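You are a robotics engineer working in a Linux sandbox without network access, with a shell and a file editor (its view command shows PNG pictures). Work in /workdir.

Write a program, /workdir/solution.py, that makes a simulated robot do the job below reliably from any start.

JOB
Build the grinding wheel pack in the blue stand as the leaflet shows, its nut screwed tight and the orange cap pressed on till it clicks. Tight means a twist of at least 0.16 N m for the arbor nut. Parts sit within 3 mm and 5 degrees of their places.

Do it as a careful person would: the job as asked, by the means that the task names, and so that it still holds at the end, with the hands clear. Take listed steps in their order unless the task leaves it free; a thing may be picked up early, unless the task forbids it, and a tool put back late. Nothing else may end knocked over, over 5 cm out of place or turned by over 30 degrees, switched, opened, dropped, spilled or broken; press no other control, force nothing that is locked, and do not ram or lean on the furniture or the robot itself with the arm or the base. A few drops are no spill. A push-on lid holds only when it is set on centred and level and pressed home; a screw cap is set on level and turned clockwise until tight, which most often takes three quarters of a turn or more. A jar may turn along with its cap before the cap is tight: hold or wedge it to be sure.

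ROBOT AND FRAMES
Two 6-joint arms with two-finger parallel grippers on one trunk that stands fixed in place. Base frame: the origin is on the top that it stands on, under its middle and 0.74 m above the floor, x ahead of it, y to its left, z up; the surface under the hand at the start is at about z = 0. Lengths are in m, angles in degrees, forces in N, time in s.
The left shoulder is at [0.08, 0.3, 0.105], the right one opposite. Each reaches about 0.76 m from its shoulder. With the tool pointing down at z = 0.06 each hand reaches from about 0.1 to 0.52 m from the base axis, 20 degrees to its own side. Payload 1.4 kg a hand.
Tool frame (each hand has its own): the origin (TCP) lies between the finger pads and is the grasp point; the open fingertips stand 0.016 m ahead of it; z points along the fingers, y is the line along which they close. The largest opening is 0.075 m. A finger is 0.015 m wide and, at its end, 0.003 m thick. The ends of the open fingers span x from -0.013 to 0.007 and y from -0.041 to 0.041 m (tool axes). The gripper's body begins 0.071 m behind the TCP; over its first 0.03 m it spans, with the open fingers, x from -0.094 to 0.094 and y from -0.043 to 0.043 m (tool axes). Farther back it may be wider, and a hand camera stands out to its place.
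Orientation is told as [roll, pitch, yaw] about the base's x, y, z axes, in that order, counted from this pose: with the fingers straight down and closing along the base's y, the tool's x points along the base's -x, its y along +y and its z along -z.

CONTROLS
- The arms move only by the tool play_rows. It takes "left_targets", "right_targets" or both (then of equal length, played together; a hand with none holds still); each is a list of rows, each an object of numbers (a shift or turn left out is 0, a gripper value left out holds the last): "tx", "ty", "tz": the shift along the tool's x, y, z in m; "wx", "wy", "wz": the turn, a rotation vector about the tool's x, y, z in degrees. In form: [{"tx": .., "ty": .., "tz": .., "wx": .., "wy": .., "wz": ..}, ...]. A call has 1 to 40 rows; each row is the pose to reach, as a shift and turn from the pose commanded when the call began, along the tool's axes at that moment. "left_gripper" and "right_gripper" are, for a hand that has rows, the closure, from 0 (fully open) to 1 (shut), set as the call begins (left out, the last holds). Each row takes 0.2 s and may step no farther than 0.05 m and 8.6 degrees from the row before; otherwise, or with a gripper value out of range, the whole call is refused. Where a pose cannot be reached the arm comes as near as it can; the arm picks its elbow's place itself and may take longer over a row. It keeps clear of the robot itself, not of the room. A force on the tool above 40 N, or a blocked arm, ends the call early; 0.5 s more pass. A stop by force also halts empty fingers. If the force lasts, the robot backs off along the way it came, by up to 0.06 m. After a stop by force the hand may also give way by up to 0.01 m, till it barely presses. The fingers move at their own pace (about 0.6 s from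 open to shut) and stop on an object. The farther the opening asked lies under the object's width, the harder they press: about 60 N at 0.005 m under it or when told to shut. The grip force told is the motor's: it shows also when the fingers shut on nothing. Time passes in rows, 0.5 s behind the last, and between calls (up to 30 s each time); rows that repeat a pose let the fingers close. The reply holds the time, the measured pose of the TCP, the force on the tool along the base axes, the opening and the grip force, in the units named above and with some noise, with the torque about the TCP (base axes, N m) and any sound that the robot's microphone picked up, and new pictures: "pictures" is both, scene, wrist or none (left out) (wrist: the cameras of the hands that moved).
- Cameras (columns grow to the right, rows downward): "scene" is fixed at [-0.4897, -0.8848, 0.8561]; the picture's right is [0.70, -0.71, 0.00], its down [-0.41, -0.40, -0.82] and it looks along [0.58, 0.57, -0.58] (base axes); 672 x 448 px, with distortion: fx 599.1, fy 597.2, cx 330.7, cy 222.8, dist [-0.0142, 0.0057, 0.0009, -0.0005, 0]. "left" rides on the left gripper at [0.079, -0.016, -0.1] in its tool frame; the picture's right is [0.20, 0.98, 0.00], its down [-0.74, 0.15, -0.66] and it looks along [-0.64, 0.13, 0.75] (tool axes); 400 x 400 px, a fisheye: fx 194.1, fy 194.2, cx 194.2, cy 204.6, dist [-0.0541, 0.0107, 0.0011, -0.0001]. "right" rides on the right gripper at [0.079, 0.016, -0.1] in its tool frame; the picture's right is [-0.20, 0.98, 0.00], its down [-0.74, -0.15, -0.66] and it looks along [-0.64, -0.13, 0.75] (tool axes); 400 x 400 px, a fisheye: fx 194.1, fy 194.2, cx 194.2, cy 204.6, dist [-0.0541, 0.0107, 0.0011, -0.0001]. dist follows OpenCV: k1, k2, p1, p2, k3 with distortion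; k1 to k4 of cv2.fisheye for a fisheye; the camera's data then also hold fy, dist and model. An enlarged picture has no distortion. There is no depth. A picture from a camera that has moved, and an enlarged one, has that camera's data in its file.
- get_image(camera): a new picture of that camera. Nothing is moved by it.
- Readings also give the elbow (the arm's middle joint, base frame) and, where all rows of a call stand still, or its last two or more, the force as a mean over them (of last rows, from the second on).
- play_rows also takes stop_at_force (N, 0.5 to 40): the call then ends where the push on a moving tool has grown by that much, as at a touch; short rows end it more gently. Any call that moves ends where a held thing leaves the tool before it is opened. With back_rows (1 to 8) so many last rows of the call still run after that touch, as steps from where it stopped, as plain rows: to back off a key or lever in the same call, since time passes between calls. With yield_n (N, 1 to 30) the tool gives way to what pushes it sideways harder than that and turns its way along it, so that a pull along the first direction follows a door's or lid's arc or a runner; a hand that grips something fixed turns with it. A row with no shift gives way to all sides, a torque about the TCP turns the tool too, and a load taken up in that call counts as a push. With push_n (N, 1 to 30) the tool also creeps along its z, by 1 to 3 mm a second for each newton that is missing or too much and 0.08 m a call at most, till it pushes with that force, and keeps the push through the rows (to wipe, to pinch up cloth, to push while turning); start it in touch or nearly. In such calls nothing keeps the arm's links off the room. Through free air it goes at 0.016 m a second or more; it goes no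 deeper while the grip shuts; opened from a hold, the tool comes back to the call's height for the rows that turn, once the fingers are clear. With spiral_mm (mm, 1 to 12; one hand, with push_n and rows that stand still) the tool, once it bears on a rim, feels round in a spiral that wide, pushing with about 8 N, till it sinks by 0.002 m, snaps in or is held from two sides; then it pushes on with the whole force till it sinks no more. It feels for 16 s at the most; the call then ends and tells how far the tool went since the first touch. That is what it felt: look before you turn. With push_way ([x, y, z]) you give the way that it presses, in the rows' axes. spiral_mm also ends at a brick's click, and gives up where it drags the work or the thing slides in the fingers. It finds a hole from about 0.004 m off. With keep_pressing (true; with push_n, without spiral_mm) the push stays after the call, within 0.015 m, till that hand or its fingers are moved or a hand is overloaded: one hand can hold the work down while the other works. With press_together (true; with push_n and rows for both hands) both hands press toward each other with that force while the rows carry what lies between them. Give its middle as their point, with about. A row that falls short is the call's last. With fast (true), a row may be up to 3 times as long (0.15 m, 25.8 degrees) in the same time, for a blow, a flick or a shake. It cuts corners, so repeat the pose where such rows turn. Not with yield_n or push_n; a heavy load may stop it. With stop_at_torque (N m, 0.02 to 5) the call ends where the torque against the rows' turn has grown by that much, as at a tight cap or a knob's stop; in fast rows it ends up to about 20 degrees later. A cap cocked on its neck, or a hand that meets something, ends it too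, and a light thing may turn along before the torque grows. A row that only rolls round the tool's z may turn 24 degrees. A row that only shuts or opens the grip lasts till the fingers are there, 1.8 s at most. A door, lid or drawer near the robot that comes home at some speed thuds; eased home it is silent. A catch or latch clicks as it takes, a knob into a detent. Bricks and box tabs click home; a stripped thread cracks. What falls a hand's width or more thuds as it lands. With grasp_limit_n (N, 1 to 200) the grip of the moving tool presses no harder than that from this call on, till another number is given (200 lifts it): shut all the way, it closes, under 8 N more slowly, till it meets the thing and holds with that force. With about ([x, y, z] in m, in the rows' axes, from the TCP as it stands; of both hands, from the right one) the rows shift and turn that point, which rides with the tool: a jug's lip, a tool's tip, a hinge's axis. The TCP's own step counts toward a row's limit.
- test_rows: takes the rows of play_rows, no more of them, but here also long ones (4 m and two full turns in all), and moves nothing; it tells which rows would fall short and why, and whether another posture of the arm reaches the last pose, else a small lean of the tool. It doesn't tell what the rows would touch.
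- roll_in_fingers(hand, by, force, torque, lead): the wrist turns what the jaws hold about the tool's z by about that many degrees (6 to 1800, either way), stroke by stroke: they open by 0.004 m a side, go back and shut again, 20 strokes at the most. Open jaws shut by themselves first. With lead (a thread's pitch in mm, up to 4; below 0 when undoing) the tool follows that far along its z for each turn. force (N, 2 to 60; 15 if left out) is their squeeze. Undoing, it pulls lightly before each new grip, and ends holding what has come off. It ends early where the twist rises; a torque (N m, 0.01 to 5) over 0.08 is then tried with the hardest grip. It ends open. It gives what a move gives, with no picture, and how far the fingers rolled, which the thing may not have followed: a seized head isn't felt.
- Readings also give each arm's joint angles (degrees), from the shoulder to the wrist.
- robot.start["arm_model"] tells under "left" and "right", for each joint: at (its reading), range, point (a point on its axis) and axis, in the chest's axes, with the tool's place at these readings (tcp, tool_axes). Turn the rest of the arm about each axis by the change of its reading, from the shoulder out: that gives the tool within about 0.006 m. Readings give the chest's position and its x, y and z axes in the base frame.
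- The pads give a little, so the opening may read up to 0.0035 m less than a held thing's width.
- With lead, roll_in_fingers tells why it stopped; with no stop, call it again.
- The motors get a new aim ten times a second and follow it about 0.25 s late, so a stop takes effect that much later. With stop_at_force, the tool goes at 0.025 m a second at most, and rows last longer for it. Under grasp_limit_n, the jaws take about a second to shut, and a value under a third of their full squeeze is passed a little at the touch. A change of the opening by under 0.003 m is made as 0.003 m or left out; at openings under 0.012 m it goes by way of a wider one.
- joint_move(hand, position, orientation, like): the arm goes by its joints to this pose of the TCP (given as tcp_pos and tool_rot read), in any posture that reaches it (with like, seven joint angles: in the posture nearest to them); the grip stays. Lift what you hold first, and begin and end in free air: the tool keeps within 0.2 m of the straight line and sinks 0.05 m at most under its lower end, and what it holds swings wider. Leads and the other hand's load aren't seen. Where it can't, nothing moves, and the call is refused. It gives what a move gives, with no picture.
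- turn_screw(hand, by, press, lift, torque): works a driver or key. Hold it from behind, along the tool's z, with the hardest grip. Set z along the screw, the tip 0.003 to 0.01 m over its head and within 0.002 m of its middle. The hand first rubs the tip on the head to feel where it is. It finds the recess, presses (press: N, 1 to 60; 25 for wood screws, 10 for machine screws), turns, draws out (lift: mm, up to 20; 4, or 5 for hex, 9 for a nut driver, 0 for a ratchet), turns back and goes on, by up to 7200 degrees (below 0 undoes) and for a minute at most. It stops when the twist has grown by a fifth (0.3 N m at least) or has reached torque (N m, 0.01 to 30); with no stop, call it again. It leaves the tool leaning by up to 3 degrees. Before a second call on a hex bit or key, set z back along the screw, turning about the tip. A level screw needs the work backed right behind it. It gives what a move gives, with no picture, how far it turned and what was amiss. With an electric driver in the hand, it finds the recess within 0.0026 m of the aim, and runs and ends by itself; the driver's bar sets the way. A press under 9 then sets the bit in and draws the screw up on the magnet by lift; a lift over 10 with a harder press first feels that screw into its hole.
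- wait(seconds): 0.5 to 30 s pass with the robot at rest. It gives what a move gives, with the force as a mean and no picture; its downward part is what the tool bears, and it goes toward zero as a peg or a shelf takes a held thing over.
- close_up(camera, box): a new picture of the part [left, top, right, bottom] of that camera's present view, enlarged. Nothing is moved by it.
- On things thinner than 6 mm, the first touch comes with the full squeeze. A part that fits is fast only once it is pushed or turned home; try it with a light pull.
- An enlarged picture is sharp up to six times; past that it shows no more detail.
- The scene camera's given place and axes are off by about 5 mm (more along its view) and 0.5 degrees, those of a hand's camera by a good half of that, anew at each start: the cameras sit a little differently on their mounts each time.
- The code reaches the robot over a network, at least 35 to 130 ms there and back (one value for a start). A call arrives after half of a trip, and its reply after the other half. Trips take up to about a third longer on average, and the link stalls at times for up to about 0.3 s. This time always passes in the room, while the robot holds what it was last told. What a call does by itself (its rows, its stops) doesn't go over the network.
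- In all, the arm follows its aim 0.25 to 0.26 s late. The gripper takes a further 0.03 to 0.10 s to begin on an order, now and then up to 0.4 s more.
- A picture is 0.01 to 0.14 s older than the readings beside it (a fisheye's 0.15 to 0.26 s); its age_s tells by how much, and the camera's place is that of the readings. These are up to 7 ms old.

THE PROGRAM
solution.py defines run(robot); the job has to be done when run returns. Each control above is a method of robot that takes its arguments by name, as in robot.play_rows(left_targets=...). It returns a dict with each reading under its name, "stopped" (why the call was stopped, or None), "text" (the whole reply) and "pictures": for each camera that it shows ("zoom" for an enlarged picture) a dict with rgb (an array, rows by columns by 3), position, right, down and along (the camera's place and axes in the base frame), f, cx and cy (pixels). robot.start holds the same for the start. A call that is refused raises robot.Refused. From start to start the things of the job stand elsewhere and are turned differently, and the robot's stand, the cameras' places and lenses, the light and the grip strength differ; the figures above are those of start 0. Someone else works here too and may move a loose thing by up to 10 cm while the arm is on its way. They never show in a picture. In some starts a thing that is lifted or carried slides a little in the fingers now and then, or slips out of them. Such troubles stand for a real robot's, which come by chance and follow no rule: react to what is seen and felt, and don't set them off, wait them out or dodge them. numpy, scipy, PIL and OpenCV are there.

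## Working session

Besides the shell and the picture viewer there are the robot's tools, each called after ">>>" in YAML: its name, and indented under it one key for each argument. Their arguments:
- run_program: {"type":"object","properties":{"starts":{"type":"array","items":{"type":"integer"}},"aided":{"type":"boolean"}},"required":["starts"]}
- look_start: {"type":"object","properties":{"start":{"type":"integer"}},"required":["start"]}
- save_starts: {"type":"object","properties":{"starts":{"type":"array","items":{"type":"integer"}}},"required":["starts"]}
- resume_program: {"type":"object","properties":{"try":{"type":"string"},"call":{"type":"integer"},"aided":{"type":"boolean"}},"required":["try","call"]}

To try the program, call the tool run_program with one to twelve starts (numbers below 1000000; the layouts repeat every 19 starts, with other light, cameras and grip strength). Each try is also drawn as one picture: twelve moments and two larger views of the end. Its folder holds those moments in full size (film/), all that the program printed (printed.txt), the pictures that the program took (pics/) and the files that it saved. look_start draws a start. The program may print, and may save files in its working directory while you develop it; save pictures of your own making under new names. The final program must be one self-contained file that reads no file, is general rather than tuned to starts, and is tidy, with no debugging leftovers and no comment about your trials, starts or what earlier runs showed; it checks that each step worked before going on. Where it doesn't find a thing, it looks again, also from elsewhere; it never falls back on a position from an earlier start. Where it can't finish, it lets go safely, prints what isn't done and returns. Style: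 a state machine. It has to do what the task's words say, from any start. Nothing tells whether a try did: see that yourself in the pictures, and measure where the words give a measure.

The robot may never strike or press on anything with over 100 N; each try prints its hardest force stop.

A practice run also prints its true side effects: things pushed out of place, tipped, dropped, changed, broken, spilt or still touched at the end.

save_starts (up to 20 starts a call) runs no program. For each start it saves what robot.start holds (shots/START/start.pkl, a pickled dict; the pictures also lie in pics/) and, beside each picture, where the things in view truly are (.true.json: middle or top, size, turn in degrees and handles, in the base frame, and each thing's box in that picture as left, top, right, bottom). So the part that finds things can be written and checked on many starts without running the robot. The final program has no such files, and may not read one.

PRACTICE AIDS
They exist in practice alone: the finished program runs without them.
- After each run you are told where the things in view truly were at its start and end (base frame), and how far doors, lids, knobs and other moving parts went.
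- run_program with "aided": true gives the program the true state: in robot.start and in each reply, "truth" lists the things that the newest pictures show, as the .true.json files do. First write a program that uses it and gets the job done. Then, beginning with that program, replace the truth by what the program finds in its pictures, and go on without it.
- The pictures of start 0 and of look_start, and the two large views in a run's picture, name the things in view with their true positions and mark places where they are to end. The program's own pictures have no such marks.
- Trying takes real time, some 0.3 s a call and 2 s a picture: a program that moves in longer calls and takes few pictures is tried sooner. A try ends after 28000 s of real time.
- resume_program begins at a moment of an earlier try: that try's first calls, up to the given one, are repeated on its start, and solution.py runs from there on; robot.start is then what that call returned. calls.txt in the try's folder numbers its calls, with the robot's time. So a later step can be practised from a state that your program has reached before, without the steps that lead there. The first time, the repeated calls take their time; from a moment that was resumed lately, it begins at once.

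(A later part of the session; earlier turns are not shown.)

>>> run_program:
  starts: [36,37,40,41,42,43,44,45,46,47,48,49]
  aided: true

```text
start 36: the program ran to its end; ended at 1052 s after 535 calls; force stops 0; side effects: none; picture: runs/040_start36/film.png
truly, at the start (base frame, m): arbor stand middle [0.29, 0.03, 0.023], turned -90.0 degrees; grinding arbor middle [0.355, -0.312, 0.087], turned -80.0 degrees; red spacer middle [0.394, -0.006, 0.005], turned -88.0 degrees; gold flat wheel middle [0.112, 0.155, 0.005], turned 41.0 degrees; blue spacer middle [0.399, -0.216, 0.013], turned 1.0 degrees; green bevel wheel middle [0.362, 0.355, 0.014], turned -90.0 degrees; red spacer middle [0.365, -0.081, 0.009], turned -167.0 degrees; purple cup wheel middle [0.503, 0.334, 0.009], turned -67.0 degrees; yellow spacer middle [0.485, -0.339, 0.011], turned -109.0 degrees; brass washer middle [0.334, 0.141, 0.012], turned 72.0 degrees; arbor nut middle [0.275, 0.396, 0.014], turned 105.0 degrees; thread cap middle [0.322, -0.093, 0.013], turned -176.0 degrees; wheel board middle [0.32, 0.27, 0.007], turned -90.0 degrees; spacer board middle [0.307, -0.231, 0.015], turned -86.0 degrees; leaflet middle [0.535, 0.038, 0.133], turned -91.0 degrees; duster middle [0.286, 0.542, 0.023], its own corners [[0.331, 0.58, 0.001], [0.387, 0.484, 0.002], [0.283, 0.556, 0.058], [0.262, 0.645, 0.001]], 23% lying open
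truly, at the end (base frame, m): arbor stand middle [0.29, 0.03, 0.023], turned -90.0 degrees; grinding arbor middle [0.29, 0.03, 0.103], turned 127.0 degrees; gold flat wheel middle [0.289, 0.03, 0.08], turned 156.0 degrees; green bevel wheel middle [0.289, 0.03, 0.106], turned 2.0 degrees; red spacer middle [0.289, 0.03, 0.117], turned -3.0 degrees; purple cup wheel middle [0.289, 0.03, 0.131], turned 92.0 degrees; yellow spacer middle [0.289, 0.03, 0.139], turned 104.0 degrees; brass washer middle [0.29, 0.03, 0.154], turned -153.0 degrees; arbor nut middle [0.29, 0.03, 0.165], turned -140.0 degrees; thread cap middle [0.29, 0.03, 0.181], turned -158.0 degrees; duster middle [0.286, 0.542, 0.023], its own corners [[0.331, 0.58, 0.001], [0.387, 0.484, 0.002], [0.283, 0.556, 0.058], [0.262, 0.645, 0.001]], 23% lying open; spacer board middle [0.306, -0.231, 0.015], turned -86.0 degrees; wheel board middle [0.32, 0.27, 0.007], turned -90.0 degrees
The wheel pack is built.
calls 535 cpu 73

start 37: the program ran to its end; ended at 1056 s after 556 calls; force stops 0; side effects: none; picture: runs/040_start37/film.png
truly, at the start (base frame, m): arbor stand middle [0.284, 0.113, 0.023], turned -94.0 degrees; grinding arbor middle [0.363, -0.195, 0.087], turned -90.0 degrees; red spacer middle [0.239, -0.286, 0.005], turned -64.0 degrees; gold flat wheel middle [0.314, 0.297, 0.013], turned 25.0 degrees; blue spacer middle [0.571, -0.129, 0.008], turned 160.0 degrees; green bevel wheel middle [0.363, 0.455, 0.014], turned -90.0 degrees; red spacer middle [0.174, -0.06, 0.005], turned -8.0 degrees; purple cup wheel middle [0.162, 0.332, 0.009], turned 86.0 degrees; yellow spacer middle [0.401, -0.074, 0.019], turned -23.0 degrees; brass washer middle [0.392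, 0.334, 0.012], turned 37.0 degrees; arbor nut middle [0.487, 0.39, 0.006], turned 172.0 degrees; thread cap middle [0.336, -0.297, 0.008], turned 89.0 degrees; wheel board middle [0.32, 0.37, 0.007], turned -90.0 degrees; spacer board middle [0.32, -0.11, 0.015], turned -90.0 degrees; leaflet middle [0.582, 0.125, 0.133], turned -87.0 degrees; duster middle [0.286, 0.642, 0.023], its own corners [[0.331, 0.68, 0.001], [0.387, 0.584, 0.002], [0.283, 0.656, 0.058], [0.262, 0.745, 0.001]], 23% lying open
truly, at the end (base frame, m): arbor stand middle [0.284, 0.113, 0.023], turned -95.0 degrees; grinding arbor middle [0.284, 0.113, 0.103], turned 98.0 degrees; gold flat wheel middle [0.284, 0.114, 0.08], turned 122.0 degrees; green bevel wheel middle [0.284, 0.113, 0.106], turned -13.0 degrees; purple cup wheel middle [0.284, 0.113, 0.131], turned 163.0 degrees; yellow spacer middle [0.284, 0.113, 0.139], turned 155.0 degrees; brass washer middle [0.284, 0.113, 0.154], turned 144.0 degrees; arbor nut middle [0.284, 0.113, 0.165], turned 18.0 degrees; thread cap middle [0.284, 0.113, 0.181], turned 150.0 degrees; duster middle [0.286, 0.642, 0.023], its own corners [[0.331, 0.68, 0.001], [0.387, 0.584, 0.002], [0.283, 0.656, 0.058], [0.262, 0.745, 0.001]], 23% lying open; wheel board middle [0.32, 0.37, 0.007], turned -90.0 degrees; spacer board middle [0.32, -0.11, 0.015], turned -90.0 degrees
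The wheel pack is built.
calls 556 cpu 73

start 40: the program ran to its end; ended at 1039 s after 547 calls; force stops 0; side effects: none; picture: runs/040_start40/film.png
truly, at the start (base frame, m): arbor stand middle [0.315, 0.148, 0.023], turned -87.0 degrees; grinding arbor middle [0.363, -0.195, 0.087], turned -90.0 degrees; red spacer middle [0.334, -0.054, 0.013], turned -11.0 degrees; gold flat wheel middle [0.322, 0.278, 0.013], turned 12.0 degrees; blue spacer middle [0.258, -0.284, 0.008], turned 41.0 degrees; green bevel wheel middle [0.363, 0.455, 0.014], turned -90.0 degrees; red spacer middle [0.176, -0.047, 0.005], turned -46.0 degrees; purple cup wheel middle [0.096, 0.475, 0.009], turned 66.0 degrees; yellow spacer middle [0.47, -0.243, 0.011], turned 22.0 degrees; brass washer middle [0.169, 0.247, 0.004], turned -109.0 degrees; arbor nut middle [0.471, 0.53, 0.006], turned 165.0 degrees; thread cap middle [0.279, -0.195, 0.016], turned 103.0 degrees; wheel board middle [0.32, 0.37, 0.007], turned -90.0 degrees; leaflet middle [0.557, 0.134, 0.133], turned -94.0 degrees; spacer board middle [0.32, -0.11, 0.015], turned -90.0 degrees; duster middle [0.286, 0.642, 0.023], its own corners [[0.331, 0.68, 0.001], [0.387, 0.584, 0.002], [0.283, 0.656, 0.058], [0.262, 0.745, 0.001]], 23% lying open
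truly, at the end (base frame, m): arbor stand middle [0.315, 0.148, 0.023], turned -87.0 degrees; grinding arbor middle [0.314, 0.148, 0.103], turned 76.0 degrees; gold flat wheel middle [0.314, 0.148, 0.08], turned 116.0 degrees; green bevel wheel middle [0.314, 0.148, 0.106], turned -22.0 degrees; purple cup wheel middle [0.314, 0.148, 0.131], turned 77.0 degrees; yellow spacer middle [0.314, 0.148, 0.139], turned -154.0 degrees; brass washer middle [0.314, 0.148, 0.154], turned -44.0 degrees; arbor nut middle [0.314, 0.148, 0.165], turned -78.0 degrees; thread cap middle [0.314, 0.148, 0.181], turned 158.0 degrees; wheel board middle [0.32, 0.37, 0.007], turned -90.0 degrees; duster middle [0.286, 0.642, 0.023], its own corners [[0.331, 0.68, 0.001], [0.387, 0.584, 0.002], [0.283, 0.656, 0.058], [0.262, 0.745, 0.001]], 23% lying open; spacer board middle [0.32, -0.11, 0.015], turned -90.0 degrees
setback 279 pick purple cup wheel : the purple cup wheel is not where it was expected
The wheel pack is built.
calls 547 cpu 69

start 41: the program ran to its end; ended at 1009 s after 533 calls; force stops 0; side effects: none; picture: runs/040_start41/film.png
truly, at the start (base frame, m): arbor stand middle [0.266, 0.132, 0.023], turned -90.0 degrees; grinding arbor middle [0.363, -0.195, 0.087], turned -90.0 degrees; red spacer middle [0.241, -0.14, 0.013], turned 16.0 degrees; gold flat wheel middle [0.254, 0.256, 0.013], turned 78.0 degrees; blue spacer middle [0.404, 0.06, 0.008], turned -7.0 degrees; green bevel wheel middle [0.363, 0.455, 0.014], turned -90.0 degrees; red spacer middle [0.415, -0.121, 0.01], turned 169.0 degrees; purple cup wheel middle [0.171, 0.345, 0.009], turned -14.0 degrees; yellow spacer middle [0.454, -0.186, 0.011], turned 42.0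 degrees; brass washer middle [0.4, 0.379, 0.012], turned -17.0 degrees; arbor nut middle [0.457, 0.463, 0.006], turned 55.0 degrees; thread cap middle [0.071, -0.126, 0.008], turned 157.0 degrees; wheel board middle [0.32, 0.37, 0.007], turned -90.0 degrees; spacer board middle [0.32, -0.11, 0.015], turned -90.0 degrees; leaflet middle [0.578, 0.103, 0.133], turned -96.0 degrees; duster middle [0.286, 0.642, 0.023], its own corners [[0.331, 0.68, 0.001], [0.387, 0.584, 0.002], [0.283, 0.656, 0.058], [0.262, 0.745, 0.001]], 23% lying open
truly, at the end (base frame, m): arbor stand middle [0.266, 0.133, 0.023], turned -90.0 degrees; grinding arbor middle [0.265, 0.133, 0.103], turned 106.0 degrees; gold flat wheel middle [0.265, 0.133, 0.08], turned 173.0 degrees; blue spacer middle [0.265, 0.133, 0.093], turned 140.0 degrees; green bevel wheel middle [0.265, 0.133, 0.106], turned -5.0 degrees; red spacer middle [0.265, 0.132, 0.117], turned 0.0 degrees; purple cup wheel middle [0.265, 0.132, 0.131], turned 45.0 degrees; yellow spacer middle [0.265, 0.132, 0.139], turned -118.0 degrees; brass washer middle [0.265, 0.132, 0.154], turned 82.0 degrees; arbor nut middle [0.265, 0.133, 0.165], turned -160.0 degrees; thread cap middle [0.265, 0.133, 0.181], turned -122.0 degrees; wheel board middle [0.32, 0.37, 0.007], turned -90.0 degrees; duster middle [0.286, 0.642, 0.023], its own corners [[0.331, 0.68, 0.001], [0.387, 0.584, 0.002], [0.283, 0.656, 0.058], [0.262, 0.745, 0.001]], 23% lying open; spacer board middle [0.32, -0.11, 0.015], turned -90.0 degrees
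setback 185 pick blue spacer : the blue spacer is not where it was expected
The wheel pack is built.
calls 533 cpu 69

start 42: the program ran to its end; ended at 1010 s after 522 calls; force stops 0; side effects: none; picture: runs/040_start42/film.png
truly, at the start (base frame, m): arbor stand middle [0.29, -0.151, 0.023], turned -88.0 degrees; grinding arbor middle [0.366, -0.486, 0.087], turned -93.0 degrees; red spacer middle [0.194, -0.506, 0.005], turned -120.0 degrees; gold flat wheel middle [0.085, -0.1, 0.005], turned 69.0 degrees; blue spacer middle [0.408, -0.268, 0.014], turned -7.0 degrees; green bevel wheel middle [0.363, 0.155, 0.014], turned -90.0 degrees; red spacer middle [0.347, -0.318, 0.013], turned 43.0 degrees; purple cup wheel middle [0.158, 0.081, 0.009], turned -132.0 degrees; yellow spacer middle [0.299, -0.457, 0.019], turned 162.0 degrees; brass washer middle [0.567, 0.101, 0.004], turned -74.0 degrees; arbor nut middle [0.362, 0.013, 0.014], turned -89.0 degrees; thread cap middle [0.2, -0.334, 0.008], turned -139.0 degrees; duster middle [0.286, 0.342, 0.023], its own corners [[0.331, 0.38, 0.001], [0.387, 0.284, 0.002], [0.283, 0.356, 0.058], [0.262, 0.445, 0.001]], 23% lying open; spacer board middle [0.328, -0.398, 0.015], turned -93.0 degrees; leaflet middle [0.554, -0.178, 0.133], turned -90.0 degrees; wheel board middle [0.32, 0.07, 0.007], turned -90.0 degrees
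truly, at the end (base frame, m): arbor stand middle [0.29, -0.151, 0.023], turned -88.0 degrees; grinding arbor middle [0.29, -0.152, 0.103], turned 13.0 degrees; gold flat wheel middle [0.29, -0.152, 0.08], turned 14.0 degrees; blue spacer middle [0.29, -0.152, 0.093], turned 22.0 degrees; green bevel wheel middle [0.29, -0.152, 0.106], turned -87.0 degrees; red spacer middle [0.29, -0.152, 0.117], turned 120.0 degrees; purple cup wheel middle [0.29, -0.152, 0.131], turned -136.0 degrees; yellow spacer middle [0.29, -0.152, 0.139], turned -90.0 degrees; brass washer middle [0.29, -0.152, 0.154], turned -17.0 degrees; arbor nut middle [0.29, -0.152, 0.165], turned -10.0 degrees; thread cap middle [0.29, -0.152, 0.181], turned -75.0 degrees; duster middle [0.286, 0.342, 0.023], its own corners [[0.331, 0.38, 0.001], [0.387, 0.284, 0.002], [0.283, 0.356, 0.058], [0.262, 0.445, 0.001]], 23% lying open; spacer board middle [0.328, -0.398, 0.015], turned -93.0 degrees; wheel board middle [0.32, 0.07, 0.007], turned -90.0 degrees
setback 490 pick orange cap : the orange cap is not where it was expected
The wheel pack is built.
calls 522 cpu 67

start 43: the program ran to its end; ended at 1089 s after 559 calls; force stops 0; side effects: none; picture: runs/040_start43/film.png
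truly, at the start (base frame, m): arbor stand middle [0.29, 0.13, 0.023], turned -90.0 degrees; grinding arbor middle [0.363, -0.195, 0.087], turned -90.0 degrees; red spacer middle [0.251, -0.176, 0.013], turned 111.0 degrees; gold flat wheel middle [0.237, 0.328, 0.013], turned -71.0 degrees; blue spacer middle [0.367, 0.028, 0.013], turned 98.0 degrees; green bevel wheel middle [0.362, 0.455, 0.014], turned -90.0 degrees; red spacer middle [0.515, -0.13, 0.005], turned -150.0 degrees; purple cup wheel middle [0.372, 0.255, 0.017], turned -62.0 degrees; yellow spacer middle [0.07, -0.114, 0.011], turned -91.0 degrees; brass washer middle [0.346, 0.335, 0.012], turned 152.0 degrees; arbor nut middle [0.241, 0.463, 0.014], turned 104.0 degrees; thread cap middle [0.284, -0.248, 0.012], turned -76.0 degrees; wheel board middle [0.32, 0.37, 0.007], turned -90.0 degrees; leaflet middle [0.551, 0.145, 0.133], turned -88.0 degrees; spacer board middle [0.32, -0.11, 0.015], turned -90.0 degrees; duster middle [0.286, 0.642, 0.023], its own corners [[0.331, 0.68, 0.001], [0.387, 0.584, 0.002], [0.283, 0.656, 0.058], [0.262, 0.745, 0.001]], 23% lying open
truly, at the end (base frame, m): arbor stand middle [0.29, 0.13, 0.023], turned -90.0 degrees; grinding arbor middle [0.29, 0.13, 0.103], turned 96.0 degrees; gold flat wheel middle [0.29, 0.13, 0.08], turned -3.0 degrees; green bevel wheel middle [0.29, 0.13, 0.106], turned -10.0 degrees; purple cup wheel middle [0.29, 0.13, 0.131], turned 52.0 degrees; yellow spacer middle [0.29, 0.13, 0.139], turned 143.0 degrees; brass washer middle [0.29, 0.13, 0.154], turned -110.0 degrees; arbor nut middle [0.29, 0.13, 0.165], turned -139.0 degrees; thread cap middle [0.29, 0.13, 0.181], turned -41.0 degrees; duster middle [0.286, 0.642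, 0.023], its own corners [[0.331, 0.68, 0.001], [0.387, 0.584, 0.002], [0.283, 0.656, 0.058], [0.262, 0.745, 0.001]], 23% lying open; wheel board middle [0.32, 0.37, 0.007], turned -90.0 degrees; spacer board middle [0.32, -0.11, 0.015], turned -90.0 degrees
The wheel pack is built.
calls 559 cpu 66

start 44: the program ran to its end; ended at 559 s after 364 calls; force stops 7, the hardest at 53 N; side effects: none; picture: runs/040_start44/film.png
truly, at the start (base frame, m): arbor stand middle [0.248, -0.101, 0.023], turned -90.0 degrees; grinding arbor middle [0.298, -0.463, 0.087], turned -89.0 degrees; red spacer middle [0.297, -0.521, 0.009], turned 14.0 degrees; gold flat wheel middle [0.332, 0.037, 0.013], turned -23.0 degrees; blue spacer middle [0.153, -0.285, 0.012], turned -67.0 degrees; green bevel wheel middle [0.309, 0.213, 0.014], turned -92.0 degrees; red spacer middle [0.355, -0.38, 0.009], turned -105.0 degrees; purple cup wheel middle [0.477, 0.153, 0.009], turned 69.0 degrees; yellow spacer middle [0.413, -0.451, 0.011], turned -77.0 degrees; brass washer middle [0.062, 0.143, 0.004], turned -52.0 degrees; arbor nut middle [0.185, 0.221, 0.014], turned -113.0 degrees; thread cap middle [0.261, -0.218, 0.008], turned 5.0 degrees; spacer board middle [0.255, -0.378, 0.015], turned -89.0 degrees; leaflet middle [0.519, -0.116, 0.133], turned -92.0 degrees; duster middle [0.236, 0.392, 0.023], its own corners [[0.281, 0.43, 0.001], [0.337, 0.334, 0.002], [0.233, 0.406, 0.058], [0.212, 0.495, 0.001]], 23% lying open; wheel board middle [0.264, 0.129, 0.007], turned -92.0 degrees
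truly, at the end (base frame, m): arbor stand middle [0.238, -0.081, 0.023], turned -100.0 degrees; grinding arbor middle [0.275, -0.029, 0.047], turned -34.0 degrees; red spacer middle [0.27, -0.038, 0.052], turned 173.0 degrees; gold flat wheel middle [0.274, -0.029, 0.048], turned -14.0 degrees; blue spacer middle [0.364, -0.183, 0.008], turned -86.0 degrees; green bevel wheel middle [0.31, 0.213, 0.014], turned -92.0 degrees; red spacer middle [0.356, -0.381, 0.009], turned -103.0 degrees; purple cup wheel middle [0.477, 0.153, 0.009], turned 69.0 degrees; yellow spacer middle [0.413, -0.451, 0.011], turned -77.0 degrees; brass washer middle [0.062, 0.143, 0.004], turned -52.0 degrees; arbor nut middle [0.185, 0.221, 0.014], turned -113.0 degrees; thread cap middle [0.261, -0.218, 0.008], turned 5.0 degrees; duster middle [0.236, 0.392, 0.023], its own corners [[0.281, 0.43, 0.001], [0.337, 0.334, 0.002], [0.233, 0.406, 0.058], [0.212, 0.495, 0.001]], 23% lying open; spacer board middle [0.256, -0.381, 0.015], turned -89.0 degrees; wheel board middle [0.264, 0.13, 0.007], turned -92.0 degrees
setback 210 pass_on blue spacer : it found no way there; nothing moved
setback 212 pass_on blue spacer : it found no way there; nothing moved
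setback 214 pass_on blue spacer : it found no way there; nothing moved
setback 216 pass_on blue spacer : it found no way there; nothing moved
setback 218 pass_on blue spacer : it found no way there; nothing moved
setback 220 pass_on blue spacer : it found no way there; nothing moved
setback 223 pass_on blue spacer : adings are from after the stop); the commanded pos
setback 247 align blue spacer : the stand is not where it was
setback 254 align blue spacer : the stand is not where it was
setback 261 align blue spacer : the stand is not where it was
setback 268 align blue spacer : the stand is not where it was
setback 275 align blue spacer : the stand is not where it was
setback 282 align blue spacer : the stand is not where it was
setback 289 align blue spacer : the stand is not where it was
setback 296 align blue spacer : the stand is not where it was
setback 303 align blue spacer : the stand is not where it was
setback 310 align blue spacer : the stand is not where it was
setback 317 align blue spacer : the stand is not where it was
setback 324 align blue spacer : the stand is not where it was
setback 331 align blue spacer : the stand is not where it was
setback 338 align blue spacer : the stand is not where it was
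setback 345 align blue spacer : the stand is not where it was
setback 352 align blue spacer : the stand is not where it was
Not done (the stand is not where it was): blue spacer, green bevel wheel, second red spacer, purple cup wheel, yellow spacer, brass washer, arbor nut, orange cap
calls 358 cpu 114

start 45: the program ran to its end; ended at 1158 s after 588 calls; force stops 0; side effects: none; picture: runs/040_start45/film.png
truly, at the start (base frame, m): arbor stand middle [0.28, 0.025, 0.023], turned -82.0 degrees; grinding arbor middle [0.363, -0.295, 0.087], turned -90.0 degrees; red spacer middle [0.183, -0.187, 0.005], turned -49.0 degrees; gold flat wheel middle [0.152, 0.2, 0.005], turned 3.0 degrees; blue spacer middle [0.407, -0.172, 0.016], turned 88.0 degrees; green bevel wheel middle [0.336, 0.351, 0.014], turned -83.0 degrees; red spacer middle [0.282, -0.403, 0.005], turned -23.0 degrees; purple cup wheel middle [0.524, 0.406, 0.009], turned -15.0 degrees; yellow spacer middle [0.305, -0.347, 0.017], turned -39.0 degrees; brass washer middle [0.445, 0.332, 0.004], turned -46.0 degrees; arbor nut middle [0.152, 0.399, 0.006], turned 112.0 degrees; thread cap middle [0.07, -0.154, 0.008], turned 145.0 degrees; wheel board middle [0.304, 0.262, 0.007], turned -83.0 degrees; spacer board middle [0.32, -0.21, 0.015], turned -90.0 degrees; duster middle [0.286, 0.542, 0.023], its own corners [[0.331, 0.58, 0.001], [0.387, 0.484, 0.002], [0.283, 0.556, 0.058], [0.262, 0.645, 0.001]], 23% lying open; leaflet middle [0.582, 0.05, 0.133], turned -90.0 degrees
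truly, at the end (base frame, m): arbor stand middle [0.28, 0.025, 0.023], turned -82.0 degrees; grinding arbor middle [0.28, 0.025, 0.103], turned 143.0 degrees; gold flat wheel middle [0.28, 0.025, 0.08], turned 102.0 degrees; green bevel wheel middle [0.28, 0.025, 0.106], turned 28.0 degrees; purple cup wheel middle [0.28, 0.025, 0.131], turned 95.0 degrees; yellow spacer middle [0.28, 0.025, 0.139], turned -166.0 degrees; brass washer middle [0.28, 0.025, 0.154], turned 71.0 degrees; arbor nut middle [0.28, 0.025, 0.165], turned 159.0 degrees; thread cap middle [0.28, 0.025, 0.181], turned -148.0 degrees; duster middle [0.286, 0.542, 0.023], its own corners [[0.331, 0.58, 0.001], [0.387, 0.484, 0.002], [0.283, 0.556, 0.058], [0.262, 0.645, 0.001]], 23% lying open; wheel board middle [0.304, 0.262, 0.007], turned -83.0 degrees; spacer board middle [0.32, -0.21, 0.015], turned -90.0 degrees
setback 247 pick second red spacer : the second red spacer is not where it was expected
The wheel pack is built.
calls 588 cpu 82

start 46: the program ran to its end; ended at 1017 s after 527 calls; force stops 0; side effects: none; picture: runs/040_start46/film.png
truly, at the start (base frame, m): arbor stand middle [0.298, -0.071, 0.023], turned -74.0 degrees; grinding arbor middle [0.363, -0.395, 0.087], turned -90.0 degrees; red spacer middle [0.306, -0.439, 0.013], turned -94.0 degrees; gold flat wheel middle [0.064, 0.154, 0.005], turned 35.0 degrees; blue spacer middle [0.363, -0.334, 0.016], turned -8.0 degrees; green bevel wheel middle [0.365, 0.257, 0.014], turned -89.0 degrees; red spacer middle [0.47, -0.391, 0.005], turned 129.0 degrees; purple cup wheel middle [0.146, -0.007, 0.009], turned -56.0 degrees; yellow spacer middle [0.204, -0.296, 0.011], turned 180.0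 degrees; brass washer middle [0.366, 0.172, 0.012], turned -89.0 degrees; arbor nut middle [0.371, 0.097, 0.014], turned -66.0 degrees; thread cap middle [0.143, -0.434, 0.008], turned -48.0 degrees; spacer board middle [0.32, -0.31, 0.015], turned -90.0 degrees; wheel board middle [0.324, 0.171, 0.007], turned -89.0 degrees; duster middle [0.286, 0.442, 0.023], its own corners [[0.331, 0.48, 0.001], [0.387, 0.384, 0.002], [0.283, 0.456, 0.058], [0.262, 0.545, 0.001]], 23% lying open; leaflet middle [0.539, -0.074, 0.133], turned -89.0 degrees
truly, at the end (base frame, m): arbor stand middle [0.298, -0.071, 0.023], turned -74.0 degrees; grinding arbor middle [0.297, -0.071, 0.103], turned 126.0 degrees; gold flat wheel middle [0.298, -0.071, 0.08], turned 128.0 degrees; green bevel wheel middle [0.297, -0.071, 0.106], turned 22.0 degrees; purple cup wheel middle [0.297, -0.072, 0.131], turned 74.0 degrees; brass washer middle [0.297, -0.071, 0.154], turned 36.0 degrees; arbor nut middle [0.297, -0.071, 0.165], turned 137.0 degrees; thread cap middle [0.297, -0.071, 0.181], turned 81.0 degrees; duster middle [0.286, 0.442, 0.023], its own corners [[0.331, 0.48, 0.001], [0.387, 0.384, 0.002], [0.283, 0.456, 0.058], [0.262, 0.545, 0.001]], 23% lying open; spacer board middle [0.32, -0.31, 0.015], turned -90.0 degrees; wheel board middle [0.324, 0.171, 0.007], turned -89.0 degrees
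The wheel pack is built.
calls 527 cpu 67

start 47: the program ran to its end; ended at 1052 s after 557 calls; force stops 0; side effects: none; picture: runs/040_start47/film.png
truly, at the start (base frame, m): arbor stand middle [0.282, -0.077, 0.023], turned -93.0 degrees; grinding arbor middle [0.366, -0.384, 0.087], turned -85.0 degrees; red spacer middle [0.237, -0.308, 0.013], turned 51.0 degrees; gold flat wheel middle [0.377, 0.117, 0.013], turned -180.0 degrees; blue spacer middle [0.337, -0.251, 0.016], turned -146.0 degrees; green bevel wheel middle [0.379, 0.245, 0.014], turned -95.0 degrees; red spacer middle [0.236, -0.381, 0.013], turned 136.0 degrees; purple cup wheel middle [0.283, 0.303, 0.015], turned 177.0 degrees; brass washer middle [0.396, -0.034, 0.004], turned -89.0 degrees; arbor nut middle [0.263, 0.031, 0.012], turned -92.0 degrees; thread cap middle [0.403, -0.202, 0.013], turned 46.0 degrees; spacer board middle [0.316, -0.303, 0.015], turned -85.0 degrees; wheel board middle [0.33, 0.164, 0.007], turned -95.0 degrees; duster middle [0.286, 0.442, 0.023], its own corners [[0.331, 0.48, 0.001], [0.387, 0.384, 0.002], [0.283, 0.456, 0.058], [0.262, 0.545, 0.001]], 23% lying open; leaflet middle [0.572, -0.095, 0.133], turned -91.0 degrees
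truly, at the end (base frame, m): arbor stand middle [0.282, -0.077, 0.023], turned -93.0 degrees; grinding arbor middle [0.282, -0.077, 0.103], turned 126.0 degrees; gold flat wheel middle [0.283, -0.076, 0.08], turned -50.0 degrees; green bevel wheel middle [0.283, -0.076, 0.106], turned 5.0 degrees; purple cup wheel middle [0.283, -0.076, 0.131], turned -168.0 degrees; yellow spacer middle [0.282, -0.076, 0.139], turned 142.0 degrees; brass washer middle [0.282, -0.076, 0.154], turned 52.0 degrees; arbor nut middle [0.282, -0.077, 0.165], turned 79.0 degrees; thread cap middle [0.282, -0.077, 0.181], turned 72.0 degrees; duster middle [0.286, 0.442, 0.023], its own corners [[0.331, 0.48, 0.001], [0.387, 0.384, 0.002], [0.283, 0.456, 0.058], [0.262, 0.545, 0.001]], 23% lying open; spacer board middle [0.316, -0.303, 0.015], turned -85.0 degrees; wheel board middle [0.33, 0.164, 0.007], turned -95.0 degrees
The wheel pack is built.
calls 557 cpu 71

start 48: the program ran to its end; ended at 970 s after 506 calls; force stops 0; side effects: none; picture: runs/040_start48/film.png
truly, at the start (base frame, m): arbor stand middle [0.319, -0.179, 0.023], turned -94.0 degrees; grinding arbor middle [0.362, -0.495, 0.087], turned -90.0 degrees; red spacer middle [0.457, -0.529, 0.005], turned -178.0 degrees; gold flat wheel middle [0.216, 0.002, 0.013], turned 110.0 degrees; blue spacer middle [0.225, -0.629, 0.008], turned 13.0 degrees; green bevel wheel middle [0.348, 0.127, 0.014], turned -93.0 degrees; red spacer middle [0.122, -0.508, 0.005], turned -77.0 degrees; purple cup wheel middle [0.21, 0.086, 0.015], turned 168.0 degrees; yellow spacer middle [0.359, -0.348, 0.019], turned -32.0 degrees; brass washer middle [0.394, 0.027, 0.01], turned -123.0 degrees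; arbor nut middle [0.368, -0.043, 0.014], turned 175.0 degrees; thread cap middle [0.234, -0.424, 0.016], turned -92.0 degrees; duster middle [0.286, 0.342, 0.023], its own corners [[0.331, 0.38, 0.001], [0.387, 0.284, 0.002], [0.283, 0.356, 0.058], [0.262, 0.445, 0.001]], 23% lying open; spacer board middle [0.32, -0.41, 0.015], turned -90.0 degrees; leaflet middle [0.569, -0.166, 0.133], turned -93.0 degrees; wheel board middle [0.301, 0.044, 0.007], turned -93.0 degrees
truly, at the end (base frame, m): arbor stand middle [0.319, -0.179, 0.023], turned -94.0 degrees; grinding arbor middle [0.32, -0.18, 0.103], turned 113.0 degrees; gold flat wheel middle [0.32, -0.18, 0.08], turned -141.0 degrees; green bevel wheel middle [0.32, -0.18, 0.106], turned 25.0 degrees; purple cup wheel middle [0.32, -0.18, 0.131], turned -87.0 degrees; brass washer middle [0.32, -0.18, 0.154], turned 10.0 degrees; arbor nut middle [0.32, -0.18, 0.165], turned -3.0 degrees; thread cap middle [0.32, -0.18, 0.181], turned -7.0 degrees; duster middle [0.286, 0.342, 0.023], its own corners [[0.331, 0.38, 0.001], [0.387, 0.284, 0.002], [0.283, 0.356, 0.058], [0.262, 0.445, 0.001]], 23% lying open; spacer board middle [0.32, -0.41, 0.015], turned -90.0 degrees; wheel board middle [0.301, 0.045, 0.007], turned -93.0 degrees
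The wheel pack is built.
calls 506 cpu 65

start 49: the program ran to its end; ended at 1151 s after 598 calls; force stops 0; side effects: none; picture: runs/040_start49/film.png
truly, at the start (base frame, m): arbor stand middle [0.293, -0.179, 0.023], turned -90.0 degrees; grinding arbor middle [0.354, -0.494, 0.087], turned -94.0 degrees; red spacer middle [0.177, -0.373, 0.005], turned 158.0 degrees; gold flat wheel middle [0.373, -0.042, 0.013], turned 7.0 degrees; blue spacer middle [0.165, -0.439, 0.008], turned -37.0 degrees; green bevel wheel middle [0.363, 0.155, 0.014], turned -90.0 degrees; red spacer middle [0.288, -0.648, 0.005], turned 27.0 degrees; purple cup wheel middle [0.111, -0.097, 0.009], turned 176.0 degrees; yellow spacer middle [0.391, -0.295, 0.019], turned -69.0 degrees; brass washer middle [0.094, 0.098, 0.004], turned -94.0 degrees; arbor nut middle [0.563, 0.131, 0.006], turned -109.0 degrees; thread cap middle [0.126, -0.24, 0.008], turned -60.0 degrees; duster middle [0.286, 0.342, 0.023], its own corners [[0.331, 0.38, 0.001], [0.387, 0.284, 0.002], [0.283, 0.356, 0.058], [0.262, 0.445, 0.001]], 23% lying open; spacer board middle [0.317, -0.406, 0.015], turned -94.0 degrees; leaflet middle [0.573, -0.162, 0.133], turned -87.0 degrees; wheel board middle [0.32, 0.07, 0.007], turned -90.0 degrees
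truly, at the end (base frame, m): arbor stand middle [0.293, -0.178, 0.023], turned -90.0 degrees; grinding arbor middle [0.293, -0.179, 0.103], turned 117.0 degrees; red spacer middle [0.293, -0.179, 0.117], turned 88.0 degrees; gold flat wheel middle [0.293, -0.179, 0.08], turned -172.0 degrees; blue spacer middle [0.293, -0.179, 0.093], turned -177.0 degrees; green bevel wheel middle [0.293, -0.179, 0.106], turned 33.0 degrees; red spacer middle [0.293, -0.179, 0.07], turned -100.0 degrees; purple cup wheel middle [0.293, -0.179, 0.131], turned -38.0 degrees; yellow spacer middle [0.293, -0.179, 0.139], turned 110.0 degrees; brass washer middle [0.293, -0.179, 0.154], turned -8.0 degrees; arbor nut middle [0.293, -0.179, 0.165], turned -4.0 degrees; thread cap middle [0.293, -0.179, 0.181], turned -29.0 degrees; duster middle [0.286, 0.342, 0.023], its own corners [[0.331, 0.38, 0.001], [0.387, 0.284, 0.002], [0.283, 0.356, 0.058], [0.262, 0.445, 0.001]], 23% lying open; spacer board middle [0.317, -0.406, 0.015], turned -94.0 degrees; wheel board middle [0.32, 0.07, 0.007], turned -90.0 degrees
setback 215 pick blue spacer : the blue spacer is not where it was expected
The wheel pack is built.
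calls 598 cpu 76
```

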